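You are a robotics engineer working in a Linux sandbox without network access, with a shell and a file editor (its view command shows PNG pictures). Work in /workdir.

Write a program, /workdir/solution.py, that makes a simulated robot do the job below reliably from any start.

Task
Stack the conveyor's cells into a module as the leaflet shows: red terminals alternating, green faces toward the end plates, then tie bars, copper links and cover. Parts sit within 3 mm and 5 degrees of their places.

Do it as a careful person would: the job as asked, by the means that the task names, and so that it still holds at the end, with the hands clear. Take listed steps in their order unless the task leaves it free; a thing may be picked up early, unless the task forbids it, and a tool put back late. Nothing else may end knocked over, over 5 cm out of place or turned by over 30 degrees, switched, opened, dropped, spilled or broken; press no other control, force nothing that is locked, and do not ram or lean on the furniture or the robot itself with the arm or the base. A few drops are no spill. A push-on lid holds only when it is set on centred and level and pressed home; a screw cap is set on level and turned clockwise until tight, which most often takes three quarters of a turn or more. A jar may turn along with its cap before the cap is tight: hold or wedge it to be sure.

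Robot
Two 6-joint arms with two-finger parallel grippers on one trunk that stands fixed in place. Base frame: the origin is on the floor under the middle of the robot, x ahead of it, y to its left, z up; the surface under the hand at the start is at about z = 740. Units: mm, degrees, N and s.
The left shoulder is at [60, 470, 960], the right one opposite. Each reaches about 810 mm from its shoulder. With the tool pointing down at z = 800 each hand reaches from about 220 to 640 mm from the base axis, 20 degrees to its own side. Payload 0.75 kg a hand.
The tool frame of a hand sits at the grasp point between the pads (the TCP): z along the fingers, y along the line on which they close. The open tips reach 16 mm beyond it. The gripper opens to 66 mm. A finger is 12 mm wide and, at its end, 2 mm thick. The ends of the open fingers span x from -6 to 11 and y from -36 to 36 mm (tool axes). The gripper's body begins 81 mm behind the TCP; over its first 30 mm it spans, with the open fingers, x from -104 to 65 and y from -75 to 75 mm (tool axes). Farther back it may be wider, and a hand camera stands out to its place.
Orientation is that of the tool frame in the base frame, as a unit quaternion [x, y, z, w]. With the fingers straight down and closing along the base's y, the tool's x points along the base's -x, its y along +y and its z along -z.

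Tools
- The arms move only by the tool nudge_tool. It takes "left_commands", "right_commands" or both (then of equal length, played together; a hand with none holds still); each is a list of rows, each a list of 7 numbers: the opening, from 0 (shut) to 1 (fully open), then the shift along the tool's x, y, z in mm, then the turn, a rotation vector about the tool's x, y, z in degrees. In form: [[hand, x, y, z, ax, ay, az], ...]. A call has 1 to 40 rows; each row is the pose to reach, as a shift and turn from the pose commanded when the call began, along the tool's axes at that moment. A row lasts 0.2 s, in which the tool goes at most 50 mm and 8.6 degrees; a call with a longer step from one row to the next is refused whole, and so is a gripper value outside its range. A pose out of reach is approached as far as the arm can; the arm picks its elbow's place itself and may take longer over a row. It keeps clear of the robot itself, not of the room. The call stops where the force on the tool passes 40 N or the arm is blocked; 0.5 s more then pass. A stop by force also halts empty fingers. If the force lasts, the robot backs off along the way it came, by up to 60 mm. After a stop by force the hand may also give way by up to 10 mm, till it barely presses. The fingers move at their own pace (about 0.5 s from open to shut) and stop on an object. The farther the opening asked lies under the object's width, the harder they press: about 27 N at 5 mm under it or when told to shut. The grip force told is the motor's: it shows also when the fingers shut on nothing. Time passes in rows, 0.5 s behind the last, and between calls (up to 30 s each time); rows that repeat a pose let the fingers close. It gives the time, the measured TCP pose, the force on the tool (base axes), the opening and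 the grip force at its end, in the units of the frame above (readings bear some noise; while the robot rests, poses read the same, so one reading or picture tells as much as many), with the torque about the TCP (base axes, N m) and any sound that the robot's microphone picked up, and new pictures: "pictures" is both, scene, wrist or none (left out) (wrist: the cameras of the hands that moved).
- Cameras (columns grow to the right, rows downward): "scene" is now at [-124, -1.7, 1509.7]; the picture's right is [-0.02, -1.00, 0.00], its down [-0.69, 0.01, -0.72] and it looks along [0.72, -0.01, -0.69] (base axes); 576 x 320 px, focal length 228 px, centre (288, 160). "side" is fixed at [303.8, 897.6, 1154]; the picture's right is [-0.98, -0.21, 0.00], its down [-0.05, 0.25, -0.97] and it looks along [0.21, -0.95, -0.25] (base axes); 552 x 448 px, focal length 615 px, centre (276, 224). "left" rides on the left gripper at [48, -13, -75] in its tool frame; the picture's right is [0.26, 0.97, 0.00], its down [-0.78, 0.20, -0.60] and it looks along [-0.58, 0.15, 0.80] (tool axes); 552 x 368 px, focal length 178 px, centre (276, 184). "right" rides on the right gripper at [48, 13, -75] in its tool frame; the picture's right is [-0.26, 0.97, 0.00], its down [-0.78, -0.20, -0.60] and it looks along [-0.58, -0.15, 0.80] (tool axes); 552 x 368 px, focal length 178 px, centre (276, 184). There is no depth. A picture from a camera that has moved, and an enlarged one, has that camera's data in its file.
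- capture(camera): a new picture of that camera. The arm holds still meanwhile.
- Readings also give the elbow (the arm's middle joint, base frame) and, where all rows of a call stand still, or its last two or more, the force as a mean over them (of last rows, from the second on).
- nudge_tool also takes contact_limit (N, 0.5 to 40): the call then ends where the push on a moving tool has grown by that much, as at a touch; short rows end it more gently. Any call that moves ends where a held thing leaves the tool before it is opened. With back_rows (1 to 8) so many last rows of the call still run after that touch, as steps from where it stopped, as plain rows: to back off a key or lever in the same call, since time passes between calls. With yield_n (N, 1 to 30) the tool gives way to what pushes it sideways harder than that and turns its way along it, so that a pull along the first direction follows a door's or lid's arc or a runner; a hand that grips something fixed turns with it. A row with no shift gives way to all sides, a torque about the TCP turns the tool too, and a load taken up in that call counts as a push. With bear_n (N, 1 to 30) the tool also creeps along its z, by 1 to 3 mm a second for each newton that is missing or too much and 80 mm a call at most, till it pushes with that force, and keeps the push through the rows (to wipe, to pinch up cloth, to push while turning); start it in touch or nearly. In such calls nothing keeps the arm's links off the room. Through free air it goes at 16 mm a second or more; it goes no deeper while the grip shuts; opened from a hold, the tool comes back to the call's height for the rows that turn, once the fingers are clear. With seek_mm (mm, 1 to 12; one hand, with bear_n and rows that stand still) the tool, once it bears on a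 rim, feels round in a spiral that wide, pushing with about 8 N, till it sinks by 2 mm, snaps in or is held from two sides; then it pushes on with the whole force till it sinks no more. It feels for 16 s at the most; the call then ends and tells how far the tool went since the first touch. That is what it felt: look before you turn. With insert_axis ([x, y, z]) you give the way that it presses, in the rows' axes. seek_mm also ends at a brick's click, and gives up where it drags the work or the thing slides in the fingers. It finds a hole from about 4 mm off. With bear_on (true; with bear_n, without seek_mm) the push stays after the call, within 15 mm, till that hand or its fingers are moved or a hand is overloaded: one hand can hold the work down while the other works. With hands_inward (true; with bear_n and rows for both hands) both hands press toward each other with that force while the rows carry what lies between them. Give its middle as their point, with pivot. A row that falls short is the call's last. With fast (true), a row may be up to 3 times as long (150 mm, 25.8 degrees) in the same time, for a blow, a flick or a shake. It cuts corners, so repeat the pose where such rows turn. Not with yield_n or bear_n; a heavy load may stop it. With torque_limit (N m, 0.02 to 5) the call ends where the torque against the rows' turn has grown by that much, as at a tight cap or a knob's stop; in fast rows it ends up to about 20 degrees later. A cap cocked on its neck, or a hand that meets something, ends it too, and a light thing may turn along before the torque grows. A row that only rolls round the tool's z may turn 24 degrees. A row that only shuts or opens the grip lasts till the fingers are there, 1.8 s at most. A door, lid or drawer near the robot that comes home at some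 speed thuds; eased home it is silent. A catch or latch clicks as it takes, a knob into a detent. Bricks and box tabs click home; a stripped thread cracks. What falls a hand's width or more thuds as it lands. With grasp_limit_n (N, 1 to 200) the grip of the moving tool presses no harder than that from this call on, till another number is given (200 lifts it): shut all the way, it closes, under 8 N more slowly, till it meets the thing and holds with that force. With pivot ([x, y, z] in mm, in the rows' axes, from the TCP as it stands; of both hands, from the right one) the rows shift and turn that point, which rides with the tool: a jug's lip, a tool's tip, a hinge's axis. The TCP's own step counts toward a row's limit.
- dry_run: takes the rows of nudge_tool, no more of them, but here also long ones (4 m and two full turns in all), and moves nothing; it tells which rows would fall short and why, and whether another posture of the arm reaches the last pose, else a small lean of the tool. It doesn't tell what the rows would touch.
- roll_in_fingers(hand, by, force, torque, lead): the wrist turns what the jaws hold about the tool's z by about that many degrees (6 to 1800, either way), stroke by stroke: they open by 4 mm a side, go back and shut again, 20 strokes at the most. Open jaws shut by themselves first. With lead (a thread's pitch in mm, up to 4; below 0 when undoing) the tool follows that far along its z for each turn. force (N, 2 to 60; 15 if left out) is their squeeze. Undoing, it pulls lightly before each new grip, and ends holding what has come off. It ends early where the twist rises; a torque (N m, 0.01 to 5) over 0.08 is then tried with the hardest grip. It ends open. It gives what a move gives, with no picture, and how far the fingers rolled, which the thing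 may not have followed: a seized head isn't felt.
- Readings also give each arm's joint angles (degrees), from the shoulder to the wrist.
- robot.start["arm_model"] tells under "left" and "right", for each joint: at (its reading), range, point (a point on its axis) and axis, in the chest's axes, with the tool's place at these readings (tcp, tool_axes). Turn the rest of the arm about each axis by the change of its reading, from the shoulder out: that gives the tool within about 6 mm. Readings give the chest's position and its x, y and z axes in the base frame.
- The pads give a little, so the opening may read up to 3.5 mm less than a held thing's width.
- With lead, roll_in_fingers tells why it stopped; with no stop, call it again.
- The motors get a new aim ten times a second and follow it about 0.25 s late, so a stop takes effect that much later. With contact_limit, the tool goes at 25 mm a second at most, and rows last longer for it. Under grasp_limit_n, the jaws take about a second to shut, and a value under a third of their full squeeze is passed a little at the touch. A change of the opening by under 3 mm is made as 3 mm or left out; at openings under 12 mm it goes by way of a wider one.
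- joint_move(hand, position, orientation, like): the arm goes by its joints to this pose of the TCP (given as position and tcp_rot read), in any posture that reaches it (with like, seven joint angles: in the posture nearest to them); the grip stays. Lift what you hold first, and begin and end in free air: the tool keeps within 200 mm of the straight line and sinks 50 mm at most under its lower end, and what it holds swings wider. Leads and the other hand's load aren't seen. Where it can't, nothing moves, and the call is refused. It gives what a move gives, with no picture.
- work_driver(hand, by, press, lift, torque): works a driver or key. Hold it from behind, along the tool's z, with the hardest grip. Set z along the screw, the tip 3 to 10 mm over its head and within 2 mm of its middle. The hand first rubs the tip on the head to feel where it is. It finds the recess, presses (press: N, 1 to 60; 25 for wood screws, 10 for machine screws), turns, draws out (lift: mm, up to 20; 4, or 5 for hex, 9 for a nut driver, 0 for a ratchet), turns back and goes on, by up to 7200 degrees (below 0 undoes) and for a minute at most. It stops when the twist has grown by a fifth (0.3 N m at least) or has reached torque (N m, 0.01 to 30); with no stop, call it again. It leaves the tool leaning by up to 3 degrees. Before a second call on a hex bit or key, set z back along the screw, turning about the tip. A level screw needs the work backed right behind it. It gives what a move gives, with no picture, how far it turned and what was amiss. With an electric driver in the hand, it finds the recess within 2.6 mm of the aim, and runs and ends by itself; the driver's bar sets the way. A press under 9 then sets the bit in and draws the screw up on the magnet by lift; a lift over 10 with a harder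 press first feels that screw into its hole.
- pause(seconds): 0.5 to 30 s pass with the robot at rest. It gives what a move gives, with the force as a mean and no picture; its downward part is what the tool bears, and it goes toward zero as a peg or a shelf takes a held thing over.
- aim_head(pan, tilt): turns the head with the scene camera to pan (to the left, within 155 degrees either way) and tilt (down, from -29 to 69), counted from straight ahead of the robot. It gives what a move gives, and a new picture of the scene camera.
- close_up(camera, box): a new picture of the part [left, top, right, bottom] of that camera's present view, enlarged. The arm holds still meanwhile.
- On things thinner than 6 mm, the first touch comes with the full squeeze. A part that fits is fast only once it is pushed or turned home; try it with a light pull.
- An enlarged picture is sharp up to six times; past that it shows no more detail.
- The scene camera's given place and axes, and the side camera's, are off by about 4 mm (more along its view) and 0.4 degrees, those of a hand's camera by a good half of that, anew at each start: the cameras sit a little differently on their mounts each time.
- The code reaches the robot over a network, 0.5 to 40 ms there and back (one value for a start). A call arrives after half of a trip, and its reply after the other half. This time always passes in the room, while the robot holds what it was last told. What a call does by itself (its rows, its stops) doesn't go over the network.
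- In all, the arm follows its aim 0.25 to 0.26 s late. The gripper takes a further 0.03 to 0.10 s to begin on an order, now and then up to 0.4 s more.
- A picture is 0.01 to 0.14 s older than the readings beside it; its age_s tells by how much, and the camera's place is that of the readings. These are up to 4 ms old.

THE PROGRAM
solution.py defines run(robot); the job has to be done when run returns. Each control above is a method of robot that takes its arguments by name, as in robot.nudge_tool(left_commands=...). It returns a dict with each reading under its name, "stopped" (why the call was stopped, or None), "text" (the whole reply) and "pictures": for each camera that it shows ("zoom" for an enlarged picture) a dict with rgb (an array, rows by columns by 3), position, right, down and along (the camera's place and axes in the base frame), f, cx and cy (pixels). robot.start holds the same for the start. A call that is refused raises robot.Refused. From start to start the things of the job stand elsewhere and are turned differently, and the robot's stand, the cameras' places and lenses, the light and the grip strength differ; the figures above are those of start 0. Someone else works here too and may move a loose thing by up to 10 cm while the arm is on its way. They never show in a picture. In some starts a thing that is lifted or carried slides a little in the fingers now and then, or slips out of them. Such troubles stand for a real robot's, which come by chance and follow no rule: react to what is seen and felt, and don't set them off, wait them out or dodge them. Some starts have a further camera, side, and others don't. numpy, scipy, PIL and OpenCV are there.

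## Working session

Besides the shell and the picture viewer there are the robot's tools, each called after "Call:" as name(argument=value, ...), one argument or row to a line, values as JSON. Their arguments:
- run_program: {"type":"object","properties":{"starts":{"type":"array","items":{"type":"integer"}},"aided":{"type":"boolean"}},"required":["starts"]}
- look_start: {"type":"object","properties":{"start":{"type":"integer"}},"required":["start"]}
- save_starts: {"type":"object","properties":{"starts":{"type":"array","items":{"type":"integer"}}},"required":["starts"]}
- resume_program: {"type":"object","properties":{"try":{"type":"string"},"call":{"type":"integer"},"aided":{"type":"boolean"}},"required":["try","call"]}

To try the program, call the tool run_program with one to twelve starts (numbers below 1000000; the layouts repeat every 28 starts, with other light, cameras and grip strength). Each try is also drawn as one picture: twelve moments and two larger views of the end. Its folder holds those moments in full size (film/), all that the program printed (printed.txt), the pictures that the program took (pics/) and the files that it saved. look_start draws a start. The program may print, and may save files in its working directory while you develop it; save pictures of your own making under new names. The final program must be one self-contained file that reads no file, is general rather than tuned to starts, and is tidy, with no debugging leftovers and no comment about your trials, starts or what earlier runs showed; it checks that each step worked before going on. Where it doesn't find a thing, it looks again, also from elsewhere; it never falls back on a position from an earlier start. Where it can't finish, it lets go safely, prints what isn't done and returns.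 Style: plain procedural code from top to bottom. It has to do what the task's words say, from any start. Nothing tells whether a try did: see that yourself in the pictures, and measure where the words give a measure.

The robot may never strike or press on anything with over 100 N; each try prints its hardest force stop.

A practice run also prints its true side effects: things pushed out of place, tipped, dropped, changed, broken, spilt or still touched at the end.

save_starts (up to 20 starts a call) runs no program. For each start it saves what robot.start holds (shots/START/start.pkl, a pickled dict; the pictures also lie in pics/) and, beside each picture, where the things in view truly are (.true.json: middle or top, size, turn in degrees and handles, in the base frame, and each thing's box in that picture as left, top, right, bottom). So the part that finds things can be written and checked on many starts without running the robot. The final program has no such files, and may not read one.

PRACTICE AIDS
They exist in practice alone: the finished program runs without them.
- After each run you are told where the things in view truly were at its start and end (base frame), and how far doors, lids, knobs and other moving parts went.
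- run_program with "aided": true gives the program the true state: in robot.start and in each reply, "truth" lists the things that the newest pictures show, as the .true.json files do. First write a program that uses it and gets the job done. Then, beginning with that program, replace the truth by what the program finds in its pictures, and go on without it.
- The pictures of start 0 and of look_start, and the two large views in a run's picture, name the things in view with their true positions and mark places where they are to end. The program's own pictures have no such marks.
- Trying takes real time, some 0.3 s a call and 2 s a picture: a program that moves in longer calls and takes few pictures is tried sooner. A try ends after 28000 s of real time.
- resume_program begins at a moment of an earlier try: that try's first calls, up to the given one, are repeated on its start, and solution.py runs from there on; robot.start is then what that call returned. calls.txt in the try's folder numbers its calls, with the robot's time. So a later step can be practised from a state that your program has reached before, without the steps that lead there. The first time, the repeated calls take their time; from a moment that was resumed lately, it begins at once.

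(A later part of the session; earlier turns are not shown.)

```bash
cd /workdir && cat hand.py find.py
```

```text
from plan import *

def level_under(job, T):
    """The height of what carries a part at this place: the conveyor, the stack, the fixture's floor, the cover's glass or the table."""
    x, y, _ = apply(inv(job.base.pose), T[:3, 3])
    if ((job.conveyor[0, :2] < (x, y)) & ((x, y) < job.conveyor[1, :2])).all():
        return BELT
    if abs(x) < 75 and -PLATE_Y - 9 < y < (min(len(job.stack), 10) - 5) * PITCH:
        return TABLE + FLOOR + 95
    on_glass = any((np.abs(apply(inv(cover.pose), T[:3, 3])[:2]) < COVER.body[-1, 1, :2]).all() for cover in loose(job, COVER))
    return TABLE + FLOOR * (on_glass or abs(x) < 75 and -145 < y < 175)

def loose(job, kind):
    return [thing for thing in job.things if thing.kind is kind and not thing.fixed]

def lose(job, thing):
    print('LOST', thing.kind.name, thing.pose[:3, 3])  #dbg
    job.things, job.lost, job.searched = apart_from(job.things, thing), apart_from(job.lost, thing) + [thing], False

def sight(job, arm, thing):
    """Measures a loose thing by the hand's camera. Tells whether it was found."""
    pic = wrist_picture(job, arm, outline(thing), 35)
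    T, share, _ = best_fit([pic], thing.kind, thing.pose, doubt(pic, thing.pose) + spread((3, 3, 1), 0.3, 3), solids(apart_from(job.things, thing)))
    print('  sight', round(share, 2), difference(T, thing.pose))  #dbg
    if share > thing.kind.share:
        thing.pose = upright(T, T[2, 3])
    return share > thing.kind.share

def play_in_grip(arm, *sizes):
    """Covariance of a held thing's pose, from how far it may shift along the tool's axes and turn about them at the pads.
    It may also slide down, and stay askew if it was taken so."""
    T = tool(arm)
    A = lever(arm.held.pose[:3, 3] - apply(T, (0, 0, 12))) @ np.kron(np.eye(2), T[:3, :3])
    return A @ np.diag(np.square(sizes)) @ A.T + spread((0, 0, 3), 0, 0.6 * min(arm.grasp.yaw, 15))

def sight_held(job, arm, pic):
    """Measures how the held thing lies in the fingers; if that agrees with how it was gripped, both count. Tells whether it was found."""
    thing, gripped = arm.held, tool(arm) @ arm.gripped
    cov, others = play_in_grip(arm, 2, 1, 2, 0.3, 2.5, 1.2), solids(apart_from(job.things, thing))
    T, share, information = best_fit([pic], thing.kind, gripped, cov, others)
    if share < 0.72:
        wide = play_in_grip(arm, 6, 2, 6, 1, 12, 4)
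        wider = best_fit([pic], thing.kind, thing.pose, wide, others, 12)
        if wider[1] > share + 0.08:
            (T, share, information), cov = wider, wide
    if share < 0.8 * thing.kind.share:
        print('  held not seen', round(share, 2), arm.gap)  #dbg
        return False
    kept = play_in_grip(arm, 0.8, 1.5, 0.8, 0.4, 0.4, 1.8)
    miss, precision = difference(T, gripped), np.linalg.inv(2 * np.linalg.inv(information + np.linalg.inv(cov)) + kept)
    print('  held', round(share, 2), difference(inv(tool(arm)) @ T, arm.gripped), np.sqrt(np.diag(np.linalg.inv(information + np.linalg.inv(cov)))), round(miss @ precision @ miss), arm.gap)  #dbg
    if miss @ precision @ miss < 20:
        T = moved(gripped, kept @ precision @ miss)
    else:
        arm.gripped = inv(tool(arm)) @ T
    thing.pose, arm.grip = T, inv(tool(arm)) @ T
    return True

def sight_module(job, arm, mates, points):
    """Finds the module by the hand's camera, which corrects the arm's place, and then each of the mates in it."""
    pic, fixed = wrist_picture(job, arm, points, 25), [thing for thing in job.things if thing.fixed]
    origin = job.base.pose
    T, share, information = best_fit([pic], group(fixed, origin), origin, doubt(pic, origin), solids(apart_from(job.things, *fixed)))
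    print('  module', round(share, 2), difference(T, origin), np.sqrt(np.diag(np.linalg.inv(information + np.linalg.inv(doubt(pic, origin))))))  #dbg
    if share > 0.4:
        pic['pose'], arm.offset = origin @ inv(T) @ pic['pose'], origin @ inv(T) @ arm.offset
        note(job, job.reply)
    for mate in mates:
        T, share, _ = fit([pic], mate.kind, mate.pose, spread((0.5, 0.5, 0.2), 0.3), solids(apart_from(job.things, mate)))
        print('  mate', round(share, 2), difference(T, mate.pose))  #dbg
        if share > 0.4:
            mate.pose = T
    return pic

def sink(job, arm, depth, wiggle=0):
    """Lowers the tool by the shoulder alone, which keeps it best in line. Tells how far it fell short.
    With a wiggle, the wrist circles and the tool rolls to and fro by so many degrees, so that a caught end finds its way in."""
    height, step = tool(arm)[2, 3], np.eye(6)[1] * depth / -slopes(arm)[2, 1]
    rows = np.arange(1, 31 if wiggle else 5)
    swell = np.interp(rows, (0, 4, 8, 24, 30), (0, 0, 1, 1, 0)) * (wiggle > 0)
    waves = np.sin(2 * np.pi * (rows[:, None] / (6, 6, 6, 8, 8, 5) + (0, 0, 0, 0, 0.25, 0))) * (0, 0, 0, 0.65, 0.75, wiggle + PLAY[5])
    path = centres(arm, arm.q + np.outer(np.minimum(rows / (0.75 * len(rows)), 1), step))
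    send(job, arm, np.vstack([path + np.sign(step) * PLAY + swell[:, None] * waves, path[-1]]))
    print('  sink', round(depth, 1), round(height - tool(arm)[2, 3], 1))  #dbg
    return depth - height + tool(arm)[2, 3]

def lower(job, arm, goal):
    """Brings the held thing down till it stands. Tells whether that is at the goal's height."""
    glide(job, arm, lifted(goal, 5) @ inv(arm.grip))
    hunt(job, arm, lifted(goal, 4) @ inv(arm.grip), goal[:3, 3], (5, 5, 2, 1, 1, 3), 4)
    stalls = 0
    for _ in range(5):
        stalls += sink(job, arm, np.clip(arm.held.pose[2, 3] - goal[2, 3], 1, 12) + 3) > 1.5
        if stalls > (arm.held.pose[2, 3] - goal[2, 3] > 4):
            break
    print('  set', difference(arm.held.pose, goal))  #dbg
    return arm.held.pose[2, 3] - goal[2, 3] < 7

def let_go(job, arm, gap, distance):
    arm.held = None
    set_gap(job, arm, gap)
    glide(job, arm, lifted(tool(arm), 20), backed(lifted(tool(arm), 20), distance), speed=80, learn=False)

def give_up(job, arm):
    """Stands the hand's thing on whatever is below, unless it has slipped out already, and leaves it to be looked for."""
    thing = arm.held
    lose(job, thing)
    if not slipped(arm):
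        attempt(lower, job, arm, upright(thing.pose, level_under(job, thing.pose)))
    let_go(job, arm, arm.grasp.width + thing.kind.ease, 30)

def take(job, arm, thing, grasp):
    """Grips a thing and lifts it a little."""
    arm.opening, expected = grasp.gap / 66, thing.pose
    travel(job, arm, backed(thing.pose @ grasp.reach, 50))
    if not sight(job, arm, thing):
        lose(job, thing)
        raise Mishap(f'the {thing.kind.name} is no longer there')
    need((np.abs(difference(thing.pose, expected)) < 10).all(), f'the {thing.kind.name} stands otherwise than thought')
    goal = thing.pose @ grasp.reach
    tips = apply(goal, (0, 0, 12))
    try:
        glide(job, arm, backed(goal, 25), backed(goal, 4))
        hunt(job, arm, backed(goal, 4), tips, (1.5, 1.5, 3, 1.5, 1.5, 1.5), 6)
        need(hunt(job, arm, goal, tips, (1.5, 1.5, 0.8, 1.5, 1.5, 1.5)) < 5, 'something is in the way of the fingers')
    except Mishap:
        lose(job, thing)
        glide(job, arm, backed(tool(arm), 50), learn=False)
        raise
    set_gap(job, arm, 0)
    miss = difference(inv(tool(arm)) @ thing.pose @ grasp.reach, pose())
    print('  gap', arm.gap, job.reply[arm.name + '_finger_force'], miss)  #dbg
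    arm.held, arm.grasp, arm.source = thing, grasp, thing.pose
    arm.grip = arm.gripped = moved(pose(), miss * (1, 0, 1, 0, 1, 0)) @ inv(grasp.hold)
    need(not slipped(arm), 'the fingers have shut on nothing')
    glide(job, arm, lifted(tool(arm), 25), speed=60)
    if not sight_held(job, arm, wrist_picture(job, arm, outline(thing))):
        give_up(job, arm)
        raise Mishap(f'the {thing.kind.name} does not lie rightly in the fingers')

def set_down(job, arm, goal):
    """Stands the held thing on a free spot. A spot that proves to be taken is shunned from then on."""
    thing = arm.held
    travel(job, arm, lifted(goal, 20) @ inv(arm.grip))
    sight_held(job, arm, wrist_picture(job, arm, outline(thing)))
    if not lower(job, arm, goal):
        job.furniture.append((goal, np.array([((-10, -10, 0), (10, 10, thing.pose[2, 3] - goal[2, 3]))])))
        glide(job, arm, lifted(tool(arm), 20), learn=False)
        raise Mishap('the spot is taken')
    thing.pose, thing.moved = upright(thing.pose, goal[2, 3]), True
    let_go(job, arm, arm.grasp.gap, 30)

def mated(slot, seat, play):
    """A seat that follows the pins, studs or lugs of its mates as they were last seen, but for the play on them."""
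    if not slot.mates:
        return seat
    a, b = np.array([apply(mate.pose @ inv(mate.home), point) for mate, point in zip(slot.mates, slot.points)])
    swing = np.cross(unit(slot.points[1] - slot.points[0]), unit(b - a))[2]
    shift = ((a + b) / 2 - np.mean(slot.points, 0))[:2]
    return moved(seat, np.r_[shift - np.clip(shift, -play, play), 0, 0, 0, np.degrees(swing)])

def inspect(job, arm, things):
    """Measures parts that stand in the module against the fixture, or against the full stack. Tells whether the first was found."""
    origin, fixed = job.base.pose, [job.base] + (job.stack if len(job.stack) >= 10 else [])
    pic = wrist_picture(job, arm, np.vstack([outline(job.base), outline(things[0])]), 5)
    T, share, information = best_fit([pic], group(fixed, origin), origin, doubt(pic, origin), solids(apart_from(job.things, *fixed)))
    pic['pose'], shares = origin @ inv(T) @ pic['pose'], []
    print('  base', round(share, 2), difference(T, origin), np.sqrt(np.diag(np.linalg.inv(information + np.linalg.inv(doubt(pic, T))))))  #dbg
    for thing in things:
        T, share, _ = best_fit([pic], thing.kind, thing.pose, spread((1.5, 1.5, 0.1), 0.05, 1), solids(apart_from(job.things, thing)))
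        print('  RESULT' if thing is things[0] else '    other', thing.kind.name, round(share, 2), difference(T, thing.home)[[0, 1, 5]])  #dbg
        shares.append(share)
        if share > 0.45:
            thing.pose = T
    return shares[0] > 0.45

def insert(job, arm, slot, seat):
    """Brings the held thing over its seat, lowers it till it has entered, centres it there and leaves it."""
    thing, along = arm.held, job.base.pose[:3, 1]
    side, depth = 4 * along * (thing.kind is CELL), min(slot.entry - 2, 7)

    def goal(rise, shift=0, play=0):
        return pose(rise * Z + shift) @ mated(slot, seat, play) @ inv(arm.grip)

    def above(rise):
        return (tool(arm) - goal(rise))[2, 3]

    def poised(T):
        """The pose from which the shoulder alone lowers the tool to T."""
        need(strain(reading_for(arm, T)) < 4, f'as the {thing.kind.name} lies in the fingers, its seat is out of reach')
        return tool(arm, reading_for(arm, T) + np.eye(6)[1] * 2 / slopes(arm)[2, 1])

    def look():
        points = [outline(thing), apply(seat, thing.kind.edges[::5, :3])] + [outline(job.base)] * (len(job.stack) < 2)
        pic = sight_module(job, arm, slot.mates, np.vstack(points))
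        need(sight_held(job, arm, pic), f'the {thing.kind.name} is not seen in the fingers')

    def higher_end():
        ends = np.outer((-1, 1), X) * thing.kind.boxes[0, 1, 0]
        return (apply(thing.pose, ends) - apply(seat, ends))[:, 2].max()

    def ceiling(margin):
        q = reading_for(arm, goal(slot.entry + 2))
        return q[1] - margin if too_heavy(q, load(arm) + 1) else 90

    def enter(wiggle):
        mouth = seat[:3, 3] + slot.entry * Z
        for _ in range(3):
            aim = poised(goal(slot.entry, side))
            before = reading_for(arm, aim)
            hunt(job, arm, aim, mouth, slot.tolerance, 8)
            look()
            if np.linalg.norm(difference(poised(goal(slot.entry, side)), tool(arm, before))[:3]) < 1.5:
                break
        hunt(job, arm, poised(goal(slot.entry, side)), mouth, slot.tolerance)
        print('  before', difference(thing.pose, lifted(mated(slot, seat, 0), slot.entry)), arm.q)  #dbg
        sink(job, arm, above(slot.entry - depth), wiggle)
        if thing.kind is PLATE:
            look()
        print('  entered', difference(thing.pose, lifted(mated(slot, seat, 0), slot.entry)), higher_end() - slot.entry)  #dbg
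        return above(slot.entry) < -0.5 * depth and (thing.kind is not PLATE or higher_end() < slot.entry - 2.5)

    def centre():
        if above(0) > 5:
            glide(job, arm, goal(2.5), speed=40, learn=False)
        for _ in range(3):
            hunt(job, arm, poised(goal(0, play=0.6)), seat[:3, 3], slot.centring, 5)
            sink(job, arm, above(0) + 2.5)
            look()
            miss = difference(thing.pose, mated(slot, seat, 0.6))
            print('  down', miss)  #dbg
            if np.linalg.norm(miss[:2] / slot.centring[:2]) < 2.2:
                break
        return higher_end() < 4
    travel(job, arm, goal(slot.entry + 14, slot.aside * along), ceiling(2))
    look()
    glide(job, arm, goal(slot.entry + 14, side), goal(slot.entry + 4, side), high=ceiling(0.7))
    for count in range(6):
        if enter(np.degrees(2.5 / thing.kind.edges[:, 0].max()) * (count > 0 or thing.kind is PLATE)) and centre():
            thing.pose = thing.home = min(slot.homes, key=lambda home: np.abs(home - seat).sum())
            return let_go(job, arm, arm.grasp.width + thing.kind.ease, 90)
        glide(job, arm, goal(slot.entry + 4, side), speed=40, learn=False)
    raise Mishap(f'the {thing.kind.name} does not go in')
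from hand import *
PARTS = ((CELL, 8), (PLATE, 2), (COVER, 1), (BAR, 2), (LINK, 7))
VIEWS = [(0, 0, 0, 220), (60, 25, 0, 200), (120, 10, 20, 200), (60, 0, -20, 180), (0, 35, 0, 260), (-60, 10, 20, 200), (-120, 20, -20, 200), (-60, 0, 0, 260)]

def view_from(job, arm, middle, yaw, lean, roll, height):
    """Takes the hand to where its camera looks down on a point."""
    out = unit((middle - shoulder(arm.name)) * [1, 1, 0])
    R = turn(lean * np.cross(out, Z) + roll * out) @ turn((yaw + np.degrees(np.arctan2(out[1], out[0]))) * Z) @ DOWN
    ray = R @ (-0.3, 0, 1)
    T = pose(middle + ray * (max(middle[2] + height, TABLE + 260) - middle[2]) / ray[2] - R @ MOUNT[arm.name][:3, 3], R)
    T[2, 3] = max(T[2, 3], TABLE + 205)
    poses = pose(np.outer(np.arange(0, 200, 8), -out)) @ T
    easy = strain(reading_for(arm, poses)) < -4
    need(easy.any(), 'the viewpoint is out of reach')
    make_room(job, arm)
    travel(job, arm, poses[easy.argmax()])

def calibrate(job, arm, things, origin):
    """Finds the arm's errors from pictures of things whose places are known. Tells whether enough of them served."""
    model, sights = group(things, origin), []
    corners = apply(origin, model.edges[::10, :3])

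    def misses(error):
        return np.concatenate([error / ERRORS] + [root @ difference(seen, camera(arm, q, error)) for q, seen, root in sights])
    for view in VIEWS:
        if not attempt(view_from, job, arm, np.r_[corners[:, :2].mean(0), np.median(corners[:, 2])], *view):
            continue
        pic = wrist_picture(job, arm, corners, 30)
        fitted, share, information = best_fit([pic], model, origin, doubt(pic, origin), solids(apart_from(job.things, *things)))
        print(' ', arm.name, round(share, 2), difference(fitted, origin).round(1))  #dbg
        if share > 0.5:
            A = lever(origin[:3, 3] - pic['pose'][:3, 3])
            cov = np.linalg.inv(A.T @ information @ A + 1e-4 * np.eye(6)) + spread(0.3, 0.1)
            sights.append((arm.q, origin @ inv(fitted) @ pic['pose'], np.linalg.cholesky(np.linalg.inv(cov)).T))
            result = least_squares(misses, arm.error, loss='soft_l1', f_scale=2)
            arm.error, arm.spread = result.x, np.linalg.inv(result.jac.T @ result.jac)
    print(arm.error.round(2), misses(arm.error)[15:].std())  #dbg
    return len(sights) >= 3

def overview(job):
    return scene_pictures(job, apply(job.base.pose, [(0, 390, 100), (50, 0, 20), (30, -400, 0)]), 850)

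def work_area(job):
    return job.base.pose[:2, 3] - (260, 700), job.base.pose[:2, 3] + (380, 700)

def mark_green(job, pics):
    """Takes the two cells whose sides have shown the most green for the green ones."""
    for cell, pic in product(loose(job, CELL), pics):
        points, eye = apply(cell.pose, list(product((-50, -25, 0, 25, 50), [14], (55, 65, 74)))), pic['pose'][:3, 3]
        if unit(eye - points[0]) @ cell.pose[:3, 1] > 0.25:
            cell.olive = max(cell.olive, (colour_at([pic], points, COLOURS.index('olive')) * ~hidden(eye, points, solids(job.things))).mean())
    cells = sorted((thing for thing in job.things + job.lost if thing.kind is CELL), key=lambda cell: -cell.olive)
    for rank, cell in enumerate(cells):
        cell.green = rank < 2 and cell.olive > 0.3
    job.greens = sum(cell.green for cell in cells)

def survey(job, pan, tilt):
    """Finds the fixture and the parts by the scene camera. Tells whether it saw the fixture and the conveyor's cells."""
    job.scene = {**as_picture(job.robot.aim_head(pan=pan, tilt=tilt)['pictures']['scene']), 'doubt': spread(5, 0.4)}
    job.things, job.lost = detect([job.scene], BASE, TABLE, ((150, -800), (900, 600)), 1), []
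    if not job.things:
        return False
    base = job.base = job.things[0]
    pics = scene_pictures(job, [base.pose[:3, 3] + (0, 15, 20)], 450)
    T = best_fit(pics, BASE, base.pose, doubt(pics[0], base.pose))[0]
    base.pose, base.fixed = upright(T, TABLE), True
    job.scene.update(pose=base.pose @ inv(T) @ job.scene['pose'], doubt=spread(1, 0.08))
    pics = overview(job)
    for kind, count in PARTS:
        found = detect(pics, kind, BELT if kind is CELL else TABLE, work_area(job), count, job.things)
        print(kind.name, len(found))  #dbg
        job.things += found
        job.lost += [part(kind, base.pose @ pose((200, -100, 0))) for _ in range(count - len(found))]
    if len(loose(job, CELL)) < 5:
        return False
    mark_green(job, pics)
    furnish(job, loose(job, CELL))
    return True

def furnish(job, cells):
    """Marks out the conveyor, the leaflet behind the parts, and the free table top."""
    frame = job.base.pose
    belt = apply(inv(frame), np.vstack([outline(cell) for cell in cells]))
    parts = apply(inv(frame), np.vstack([outline(thing) for thing in job.things if thing.kind is not CELL]))
    back = max(parts[parts[:, 1] > -200, 0].max(), 230)
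    leaflet = [((back + 10 + x, -220, 0), (back + 40 + x, 320, 1.5 * x)) for x in range(0, 200, 10)]
    job.conveyor = np.array([belt.min(0) - (45, 32, 50), np.r_[belt.max(0)[:2] + (45, 60), belt[:, 2].min() + 20]])
    job.furniture.append((frame, np.array([job.conveyor] + leaflet)))
    row = [cell.pose[1, 3] for cell in cells]
    lanes = [cell.pose @ pose((x, 0, 0), turn(yaw * Z)) for cell in cells for x in range(-75, 76, 25) for yaw in (0, 180)]
    job.lanes = np.array([lane for lane in lanes if min(row) - 5 < lane[1, 3] < max(row) + 5])
    xs = np.arange(-112, -300, -3)
    uv = np.rint(project(job.scene, apply(frame, list(product(xs, range(-300, 101, 20), [0]))))).astype(int).clip(0, 2 * job.scene['centre'].astype(int))
    shade = np.median(job.scene['smooth'][uv[:, 1], uv[:, 0]].sum(1).reshape(len(xs), -1), 1)
    job.table = np.array([(xs[(shade[2:] - shade[:-2]).argmin()] + 12, parts[:, 1].min()), (back, parts[:, 1].max())])
    print('table', job.table.round().tolist(), 'green', [round(float(cell.olive), 2) for cell in cells])  #dbg

def recognise(job, pics):
    """Gives the lost parts the places at which the pictures show new things of their kinds."""
    for (kind, _), level in product(PARTS, (TABLE, BELT, TABLE + FLOOR, TABLE + FLOOR + 95)):
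        count = sum(thing.kind is kind for thing in job.lost)
        for new in detect(pics, kind, level, work_area(job), count + 1, job.things) if count else ():
            lost = [thing for thing in job.lost if thing.kind is kind]
            if lost and abs(level_under(job, new.pose) - level) < 5:
                thing = min(lost, key=lambda thing: np.linalg.norm(thing.pose[:2, 3] - new.pose[:2, 3]))
                print('FOUND', kind.name, new.pose[:3, 3], round(new.merit, 2), difference(new.pose, thing.pose))  #dbg
                thing.pose, job.things, job.lost = new.pose, job.things + [thing], apart_from(job.lost, thing)
    mark_green(job, pics)

def search(job):
    """Looks for lost parts and for the green faces: by the scene camera, then by the hands' cameras from several sides."""
    job.searched = True
    for arm in job.arms:
        attempt(park, job, arm)
    recognise(job, overview(job))
    places = apply(job.base.pose, list(product((200, -100), (-350, -100, 150, 400), [0])))
    hint = job.lost[0].pose[:3, 3] if job.lost else job.lanes[:, :3, 3].mean(0)
    for view, middle in product(VIEWS[::2], sorted(places, key=lambda place: np.linalg.norm(place - hint))):
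        arm = min(job.arms, key=lambda arm: np.linalg.norm(shoulder(arm.name) - middle))
        if (job.lost or job.greens < 2) and attempt(view_from, job, arm, middle, *view[:3], 300):
            recognise(job, [wrist_picture(job, arm, middle[None], 600)])
```

```bash
cd /workdir && cat vis.py models.py
```

```text
from functools import cache
from itertools import product
from types import SimpleNamespace

import cv2
import numpy as np
from scipy.optimize import least_squares
from scipy.spatial.transform import Rotation

X, Y, Z = np.eye(3)

def turn(vector):
    """Rotation matrix of a rotation vector in degrees."""
    return Rotation.from_rotvec(np.asarray(vector, float), degrees=True).as_matrix()

def rotvec(matrix):
    return Rotation.from_matrix(matrix).as_rotvec(degrees=True)

def pose(position=(0, 0, 0), rotation=np.eye(3)):
    T = np.zeros(np.broadcast_shapes(np.shape(position)[:-1], np.shape(rotation)[:-2]) + (4, 4))
    T[..., :3, :3], T[..., :3, 3], T[..., 3, 3] = rotation, position, 1
    return T

def lifted(T, rise):
    return pose(np.multiply.outer(rise, Z)) @ T

def inv(T):
    return pose(-T[:3, :3].T @ T[:3, 3], T[:3, :3].T)

def apply(T, points):
    return np.asarray(points, float) @ T[:3, :3].T + T[:3, 3]

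def moved(T, step):
    """T shifted by step[:3] and turned about its own origin by step[3:], both in base axes."""
    return pose(T[:3, 3] + step[:3], turn(step[3:]) @ T[:3, :3])

def difference(A, B):
    """The step that moves B to A."""
    return np.r_[A[:3, 3] - B[:3, 3], rotvec(A[:3, :3] @ B[:3, :3].T)]

def lever(arm):
    """Maps a step about one point to the same step about the point that lies `arm` from it."""
    A = np.eye(6)
    A[:3, 3:] = np.cross(np.eye(3), arm).T * np.pi / 180
    return A

def unit(v):
    v = np.asarray(v, float)
    return v / np.maximum(np.linalg.norm(v, axis=-1, keepdims=True), 1e-9)

def project(pic, points):
    local = apply(inv(pic['pose']), points)
    return pic['centre'] + pic['f'] * local[..., :2] / np.maximum(local[..., 2:], 1e-3)

def rays(pic, pixels):
    flat = (np.asarray(pixels, float) - pic['centre']) / pic['f']
    return np.concatenate([flat, np.ones(flat.shape[:-1] + (1,))], -1) @ pic['pose'][:3, :3].T

def on_level(pic, pixels, z):
    d, eye = rays(pic, pixels), pic['pose'][:3, 3]
    return eye + d * ((z - eye[2]) / d[..., 2:])

def as_picture(p):
    axes = np.stack([p['right'], p['down'], p['along']], 1)
    u, _, v = np.linalg.svd(axes)
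    return {'rgb': p['rgb'], 'f': p['f'], 'centre': np.array([p['cx'], p['cy']]) - 0.5, 'pose': pose(p['position'], u @ v),
            'smooth': cv2.GaussianBlur(p['rgb'].astype(np.float32), (0, 0), 0.8)}

# Edge samples are rows of: point, tangent, outward direction, the normals of the two faces, colour step, weight.
ANY = (0, 0, 0)

def line(a, b, out, normal1, normal2, colour, spacing, weight=1.0, margin=1.0):
    a, b = np.array(a, float), np.array(b, float)
    length = np.linalg.norm(b - a)
    count = max(int(round((length - 2 * margin) / spacing)), 1)
    at = margin + (np.arange(count) + 0.5) / count * (length - 2 * margin)
    rest = np.r_[unit(b - a), unit(out), normal1, normal2, unit(colour), weight]
    return np.c_[a + at[:, None] * unit(b - a), np.tile(rest, (count, 1))]

def box(lo, hi, colour, spacing, bevel=0.0, weight=1.0, foot=False):
    """The edges of a box; those round its foot only if asked for."""
    ends, rows = np.array([lo, hi], float), []
    for k in range(3):
        i, j = (k + 1) % 3, (k + 2) % 3
        for si in (0, 1):
            for sj in (0, 1):
                n1, n2 = np.eye(3)[i] * (2 * si - 1), np.eye(3)[j] * (2 * sj - 1)
                if foot or min(n1[2], n2[2]) >= 0:
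                    a = np.zeros(3)
                    a[i], a[j], a[k] = ends[si, i], ends[sj, j], ends[0, k]
                    a -= 0.3 * bevel * (n1 + n2)
                    rows.append(line(a, a + np.eye(3)[k] * (ends[1, k] - ends[0, k]), n1 + n2, n1, n2, colour, spacing, weight, 1 + bevel))
    return np.vstack(rows)

def patch(corners, normal, colour, spacing, weight=1.0):
    """The outline of a flat convex patch of colour."""
    corners, rows = np.array(corners, float), []
    for a, b in zip(corners, np.roll(corners, -1, 0)):
        out = np.cross(b - a, normal)
        rows.append(line(a, b, out * np.sign(out @ (a - corners.mean(0))), normal, normal, colour, spacing, weight))
    return np.vstack(rows)

def rectangle(x0, x1, y0, y1, z, colour, spacing, weight=1.0):
    return patch([(x0, y0, z), (x1, y0, z), (x1, y1, z), (x0, y1, z)], Z, colour, spacing, weight)

def ring(centre, radius, colour, count=16, weight=1.0, normal=Z, across=X):
    a = np.arange(count)[:, None] * 2 * np.pi / count
    out = np.cos(a) * across + np.sin(a) * np.cross(normal, across)
    return np.c_[centre + radius * out, np.cross(normal, out), out, np.tile(np.r_[normal, normal, unit(colour), weight], (count, 1))]

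def hole(centre, radius, depth, colour, count=16, weight=1.0):
    """The outline of what is seen through an upright hole: parts of its upper and lower rims."""
    rows = []
    for z, up in ((0, Z), (-depth, -Z)):
        rim = ring(np.array(centre, float) + z * Z, radius, colour, count, weight)
        rim[:, 6:9] *= -1
        rim[:, 9:12], rim[:, 12:15] = up, rim[:, 6:9]
        rows.append(rim)
    return np.vstack(rows)

def rod(base, radius, height, colour, spacing, axis=Z, across=X, weight=1.0, sides=12):
    """The flanks of a round rod."""
    rows, step = [], 2 * np.pi / sides
    radial = lambda a: np.cos(a) * across + np.sin(a) * np.cross(axis, across)
    for a in np.arange(sides) * step:
        start = np.array(base, float) + radius * radial(a)
        rows.append(line(start, start + height * axis, radial(a), radial(a - step / 2), radial(a + step / 2), colour, spacing, weight))
    return np.vstack(rows)

def placed(edges, T):
    out = edges.copy()
    out[:, :15] = (edges[:, :15].reshape(-1, 3) @ T[:3, :3].T).reshape(-1, 15)
    out[:, :3] += T[:3, 3]
    return out

def hidden(eye, points, solids):
    """Which points lie behind one of the solids, each a pose with an array of boxes."""
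    blocked = np.zeros(len(points), bool)
    for T, boxes in solids:
        start = apply(inv(T), eye)
        way = apply(inv(T), points) - start
        way[np.abs(way) < 1e-9] = 1e-9
        t = (np.asarray(boxes, float)[None] - start) / way[:, None, None]
        enter, leave = t.min(2).max(2), t.max(2).min(2)
        blocked |= ((enter < leave) & (enter < 1) & (leave > 0)).any(1)
    return blocked

def visible_edges(pic, edges, T, solids):
    """Picks the edge samples in view; gives their rows, pixels, outward normals and sensitivity to a step of T."""
    e, eye = placed(edges, T), pic['pose'][:3, 3]
    view = unit(eye - e[:, :3])
    face1, face2 = (view * e[:, 9:12]).sum(1), (view * e[:, 12:15]).sum(1)
    flat = (e[:, 9:12] * e[:, 12:15]).sum(1) > 0.999
    keep = np.where(flat, face1 > 0.2, (face1 * face2 < 0) & (np.maximum(face1, face2) > 0.08)) & (np.abs((view * e[:, 3:6]).sum(1)) < 0.96)
    uv, size = project(pic, e[:, :3]), np.array(pic['rgb'].shape[1::-1])
    keep &= (uv > 3).all(1) & (uv < size - 4).all(1) & (-view @ pic['pose'][:3, 2] > 0.1)
    index = np.flatnonzero(keep)
    if 'mask' in pic:
        index = index[~pic['mask'][uv[index, 1].astype(int), uv[index, 0].astype(int)]]
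    index = index[~hidden(eye, e[index, :3] + 0.9 * e[index, 6:9] + 0.6 * view[index], solids)]
    e, uv = e[index], uv[index]
    along = unit(project(pic, e[:, :3] + 0.1 * e[:, 3:6]) - uv)
    normal = along[:, ::-1] * [1, -1]
    normal *= np.sign((normal * (project(pic, e[:, :3] + 0.1 * e[:, 6:9]) - uv)).sum(1))[:, None]
    local = apply(inv(pic['pose']), e[:, :3])
    slope = np.c_[normal, -(normal * local[:, :2]).sum(1) / local[:, 2]] * (pic['f'] / local[:, 2:]) @ pic['pose'][:3, :3].T
    return index, uv, normal, np.c_[slope, np.cross(e[:, :3] - T[:3, 3], slope) * np.pi / 180]

def edge_strength(pic, uv, normal, colour, reach):
    """How well the colour step of each sample shows at each pixel of its normal, from 0 to 1."""
    offsets = np.arange(-reach - 1, reach + 2)[None, :, None]
    def profile(side):
        at = (uv[:, None] + offsets * normal[:, None] + side * (normal[:, ::-1] * [1, -1])[:, None]).astype(np.float32)
        return cv2.remap(pic['smooth'], at[..., 0], at[..., 1], cv2.INTER_LINEAR, borderMode=cv2.BORDER_REPLICATE)
    left, right = profile(-1), profile(1)
    both = left + right
    step, cross = (both[:, :-2] - both[:, 2:]) / 4, (left - right)[:, 1:-1] / 2
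    signed = colour.any(1)[:, None]
    value = np.where(signed, np.einsum('nsc,nc->ns', step, colour), np.linalg.norm(step, axis=2))
    value = np.maximum(value - 0.4 * np.where(signed, np.abs(np.einsum('nsc,nc->ns', cross, colour)), np.linalg.norm(cross, axis=2)), 0)
    return value / (value + 6)

def find_edges(pics, edges, T, solids, reach):
    found = []
    for pic in pics:
        index, uv, normal, J = visible_edges(pic, edges, T, solids)
        if len(index):
            found.append((J, edges[index, 18], edge_strength(pic, uv, normal, edges[index, 15:18], reach)))
    return [np.concatenate(column) for column in zip(*found)] if found else None

def peaks(strength):
    """Strength at the local maxima, 0 elsewhere, and their places to a fraction of a pixel."""
    a, b, c = strength[:, :-2], strength[:, 1:-1], strength[:, 2:]
    top = (b > a) & (b >= c) & (b > 0.2)
    place = np.arange(b.shape[1]) - b.shape[1] // 2 + np.where(top, 0.5 * (a - c) / np.minimum(a - 2 * b + c, -1e-6), 0)
    return np.where(top, b, 0), place

def settle(J, weight, height, place, step, pull, precision, widths):
    """Robust least squares of a step against the nearest strong edges. Gives step, score and information."""
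    rows = np.arange(len(J))
    for width in widths:
        miss = place - (J @ step)[:, None]
        merit = height ** 2 * np.exp(-0.5 * (miss / width) ** 2)
        best = merit.argmax(1)
        w = weight * merit[rows, best] / max(width, 1.0) ** 2
        information = (J.T * w) @ J
        step = np.linalg.solve(information + precision, (J.T * w) @ place[rows, best] + precision @ pull)
    near = np.exp(-0.5 * (miss[rows, best] / 1.5) ** 2)
    return step, (weight * height[rows, best] * near).sum(), information, (weight * near * (height[rows, best] > 0)).sum() / (weight.sum() + 5)

def fit(pics, model, guess, spread, others=()):
    """Fits a model's pose to the edges in the pictures, near a guess with the covariance `spread`.
    Gives the pose, the share of its edges that were found (less where few are in view), and the information that the pictures held."""
    edges, boxes = model.edges, model.boxes
    precision, T = np.linalg.inv(spread), guess
    root = np.linalg.cholesky(spread)
    draws = np.random.default_rng(0).normal(size=(1500, 6)) @ root.T
    for scale in (1.0, 0.3, 0, 0):
        solids = [(T, boxes), *others]
        found = find_edges(pics, edges, T, solids, 6)
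        if found is None:
            return guess, 0.0, np.zeros((6, 6))
        J, weight, strength = found
        pull, starts, blur = difference(guess, T), [np.zeros(6)], 1.5
        sway = scale * np.median(np.linalg.norm(J @ root, axis=1))
        if sway > 1.2:
            reach = int(min(3.5 * sway + 6, 120))
            J, weight, strength = find_edges(pics, edges, T, solids, reach)
            blur = max(1.5, sway / 4)
            some = np.arange(0, len(J), len(J) // 400 + 1)
            wide = cv2.dilate(strength[some], np.ones((1, 2 * int(blur / 2) + 1)))
            wide = cv2.GaussianBlur(wide, (0, 1), blur)
            at = np.clip(np.rint(J[some] @ (scale * draws.T)).astype(int) + reach, 0, 2 * reach)
            score = weight[some] @ np.take_along_axis(wide, at, 1)
            starts += list(scale * draws[np.argsort(-score)[:6]])
        height, place = peaks(strength)
        widths = np.r_[np.geomspace(1.5 * blur, 1.2, 6), 1.0, 1.0]
        results = [settle(J, weight, height, place, s, pull, precision, widths) for s in starts]
        step, _, information, share = max(results, key=lambda r: r[1] - 0.5 * (r[0] - pull) @ precision @ (r[0] - pull))
        T = moved(T, step)
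    return T, share, information

def spread(shift, tilt, yaw=None):
    return np.diag(np.r_[np.broadcast_to(shift, 3), tilt, tilt, tilt if yaw is None else yaw] ** 2.0)
from vis import *
DARK, LIGHT, RED, BLUE = (-1, -1, -1), (1, 1, 1), (1, -0.7, -0.7), (-1, -0.1, 0.6)
TEAL, GREEN, COPPER, ORANGE = (-1, 0.65, 0.3), (-1, 0.3, -0.7), (1, 0, -1), (1, -0.1, -1)
COLOURS = ['red', 'copper', 'teal', 'dark', 'grey', 'olive']
TABLE, BELT, FLOOR, DECK, PITCH, PLATE_Y = 740.0, 790.0, 24.0, 92.5, 26.87, 117.2

def span(sign, a, b):
    return min(sign * a, sign * b), max(sign * a, sign * b)

def base_model():
    """The fixture; its origin lies on the table under the middle of the module."""
    boxes = [((-100.8, -148.6, 0), (100.8, 179.2, 15.6)), ((-74.3, -144.6, 15.6), (74.3, 174.6, FLOOR))]
    edges = [box(*boxes[0], ANY, 8, 1, 0.3, True), box(*boxes[1], TEAL, 5, foot=True)]
    for s in (-1, 1):
        x0, x1 = span(s, 74, 83.4)
        for y0, y1 in ((-PLATE_Y + 13.3, PLATE_Y - 13.3), (PLATE_Y + 13.3, 173)):
            boxes.append(((x0, y0, 15.6), (x1, y1, 37.2)))
            edges.append(box(*boxes[-1], GREEN, 5, 1))
        x0, x1 = span(s, 75.4, 97)
        for y in (-PLATE_Y, PLATE_Y):
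            boxes.append(((x0, y - 13.3, 15.6), (x1, y + 13.3, 63.4)))
            edges += [box(*boxes[-1], DARK, 2.5, 1.5), rectangle(*span(s, 75.4, 87.5), y - 4.1, y + 4.1, 63.4, DARK, 2.5)]
    for k in range(8):
        corners = [(-83.5, (k - 3.5) * PITCH + y, z) for y, z in ((-8.6, 19.8), (8.6, 19.8), (8.6, 36.5), (-8.6, 36.5))]
        edges.append(patch(corners, -X, (0.3, -1, -0.1) if k % 2 else (1, -0.6, -0.2), 3, 0.6 if k % 2 else 1))
    return np.vstack(edges), np.array(boxes)

def cell_model():
    """Origin under the middle, x toward the red terminal; a green face is on the side of +y."""
    boxes = [((-73.8, -13.25, 0), (73.8, 13.25, 91.2))]
    edges = [box(*boxes[0], BLUE, 5, 0.3, 0.7, foot=True),
             rectangle(14.35, 32.1, -8.65, 8.65, 91.2, (1, 1, 0.3), 2.5), rectangle(-11.65, 11.65, -7, 7, 91.2, (-1, 0, 0.5), 2.5)]
    for s in (-1, 1):
        x0, x1 = span(s, 39.6, 72.25)
        boxes += [((x0, -12.15, 91.2), (x1, 12.15, 93.5)), ((56 * s - 9.15, -8.8, 93.5), (56 * s + 9.15, 8.8, 95.35)),
                  ((56 * s - 2.9, -2.9, 95.35), (56 * s + 2.9, 2.9, 103.5))]
        edges += [box(*boxes[-3], RED if s > 0 else DARK, 2.5, 0.5, foot=True),
                  box(*boxes[-2], (-0.2, 1, 1) if s > 0 else LIGHT, 2.5, 0.3, foot=True),
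                  line((-39, 12.05 * s, 91.2), (39, 12.05 * s, 91.2), s * Y, Z, Z, (1, 0.4, 0.3), 2.5)]
    return np.vstack(edges), np.array(boxes)

def plate_model():
    """Origin under the middle, x along it."""
    boxes = [((-74, -9, 0), (74, 9, DECK)), ((74, -3, 0), (85.7, 3, 60)), ((-85.7, -3, 0), (-74, 3, 60)), ((-11, -4, DECK), (11, 4, 124.6))]
    edges = [box(*boxes[0], ANY, 5, 0.3, 0.7, True), box(*boxes[1], ANY, 4, 1, 0.7, True), box(*boxes[2], ANY, 4, 1, 0.7, True), box(*boxes[3], ANY, 2.5, 2, 0.7)]
    for s in (-1, 1):
        boxes.append(((26 * s - 2.6, -2.6, DECK), (26 * s + 2.6, 2.6, 108.5)))
        edges += [rod((26 * s, 0, DECK), 3, 14, ANY, 3, weight=0.5), ring(np.array((0, 4 * s, 112.5)), 3.2, DARK, 12, normal=s * Y),
                  rectangle(36.75 * s, 53.45 * s, -6.3, 6.3, DECK, DARK, 2), rectangle(55.7 * s, 70.4 * s, -6.3, 6.3, DECK, DARK, 2),
                  line((-74, 9 * s, DECK), (74, 9 * s, DECK), s * Y, Z, Z, ANY, 5, 0.7)]
    return np.vstack(edges), np.array(boxes)

def bar_model():
    boxes = [((-128, -7.8, 0), (128, 7.8, 10))]
    edges = [box(*boxes[0], DARK, 3, foot=True)] + [ring(np.array((s * 117.2, 0, 10)), 4, ANY, weight=0.5) for s in (-1, 1)]
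    return np.vstack(edges), np.array(boxes)

def link_model():
    sheet = box((-24.5, -10, 0), (24.5, 10, 1.6), COPPER, 1.5, 0.3, foot=True)
    edges = [sheet[np.abs(sheet[:, 0]) > 5]]
    for s in (-1, 1):
        arch = ring(np.array((0, 10 * s, 5.4)), 5, COPPER, 24, normal=s * Y)
        arch = arch[arch[:, 2] > 5.5]
        arch[:, 12:15], arch[:, 6:9] = arch[:, 6:9], unit(arch[:, 6:9] + s * Y)
        edges += [hole((13.45 * s, 0, 1.6), 4.5, 1.6, COPPER, 24), arch]
    return np.vstack(edges), np.array([((-4.8, -10, 0), (4.8, 10, 8)), ((-3, -10, 0), (3, 10, 10))])

def cover_model():
    boxes = [((-40.4, -9.2, 23.6), (40.4, 9.2, 42))]
    edges = [box(*boxes[0], ORANGE, 3, 2, foot=True), box((-133.9, -76.2, 22.5), (133.9, 76.2, 23.6), ORANGE, 5, foot=True),
             rectangle(-130.3, 130.3, -72.6, 72.6, 23.6, (-1, 0.1, 1), 5)]
    for s in (-1, 1):
        for u in (-1, 1):
            (x0, x1), (y0, y1) = span(s, 110.9, 124.5), span(u, 40.4, 76.3)
            boxes.append(((x0, y0, 0), (x1, y1, 21)))
            edges.append(box(*boxes[-1], ORANGE, 3, 0.5, 0.7, True))
    return np.vstack(edges), np.array(boxes)

def marks(colour, weight, xs, ys, zs):
    """Points of a part that show a colour, or with a negative weight must not show it."""
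    points = list(product(xs, ys, zs))
    return [(*point, COLOURS.index(colour), weight / len(points)) for point in points]

def kind(name, model, share, yaws, *groups, glass=()):
    """A kind of part. A true fit finds at least `share` of its edges; a search starts from the first of its marks.
    Its `boxes` hide what lies behind them; its `body` also has what can be seen through."""
    edges, boxes = model
    return SimpleNamespace(name=name, edges=edges, boxes=boxes, body=np.array([*boxes, *glass]), share=share, yaws=yaws, marks=np.vstack(groups))

BASE = kind('base', base_model(), 0.55, np.arange(-30, 31, 3),
            marks('teal', 1, (0, -50, 66), (15, -136, -60, 90, 166), [FLOOR]),
            marks('teal', -1, (0, -50, 66), (-154, 186), [FLOOR]), marks('teal', -1, (-88, 100), (-60, 15, 90), [FLOOR]))
CELL = kind('cell', cell_model(), 0.45, np.arange(0, 360, 5),
            marks('red', 0.5, (69, 43), (0, -9, 9), [93.5]), marks('dark', 0.5, (-69, -43), (0, -9, 9), [93.5]),
            marks('dark', -1, (-30, -15, 0), (-6, 6), [91.2]), marks('red', -1, (30, 0, -30), [0], [91.2]))
PLATE = kind('end plate', plate_model(), 0.65, np.arange(0, 360, 4),
             marks('dark', 0.5, (63, 45, -45, -63), [0], [92]), marks('grey', 0.5, (-64, -32, 0, 32, 64), [0], (15, 45, 75)),
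             marks('dark', -1, (-15, 15), [0], (80, 92)), marks('grey', -0.3, (-84, 84), [0], (80, 100)))
BAR = kind('tie bar', bar_model(), 0.78, np.arange(0, 180, 2.5),
           marks('dark', 1, (0, -122, -90, -60, -30, 30, 60, 90, 122), [0], [7]),
           marks('dark', -1, (-100, -50, 0, 50, 100), (-17, 17), [5]), marks('dark', -1, (-138, 138), [0], [5]))
LINK = kind('copper link', link_model(), 0.6, np.arange(0, 180, 10),
            marks('copper', 0.2, (0, -6, 6), (0, -6, 6), [3]), marks('copper', 0.8, (-21, -11, 11, 21), (-7, 7), [1.6]),
            marks('copper', -1, (-19, 19), (-16, 16), [1.6]), marks('copper', -1, (-31, 31), (-5, 5), [1.6]))
COVER = kind('cover', cover_model(), 0.6, np.arange(0, 180, 4),
             marks('copper', 0.6, (0, -34, -17, 17, 34), [0], [36]), marks('copper', 0.4, (-118, 118), (-58, 58), [12]),
             marks('copper', -1, (-56, 56), [0], [30]), marks('copper', -1, (-25, 25), (-35, 35), [24]),
             glass=[((-133.9, -76.2, 21), (133.9, 76.2, 23.6))])
```

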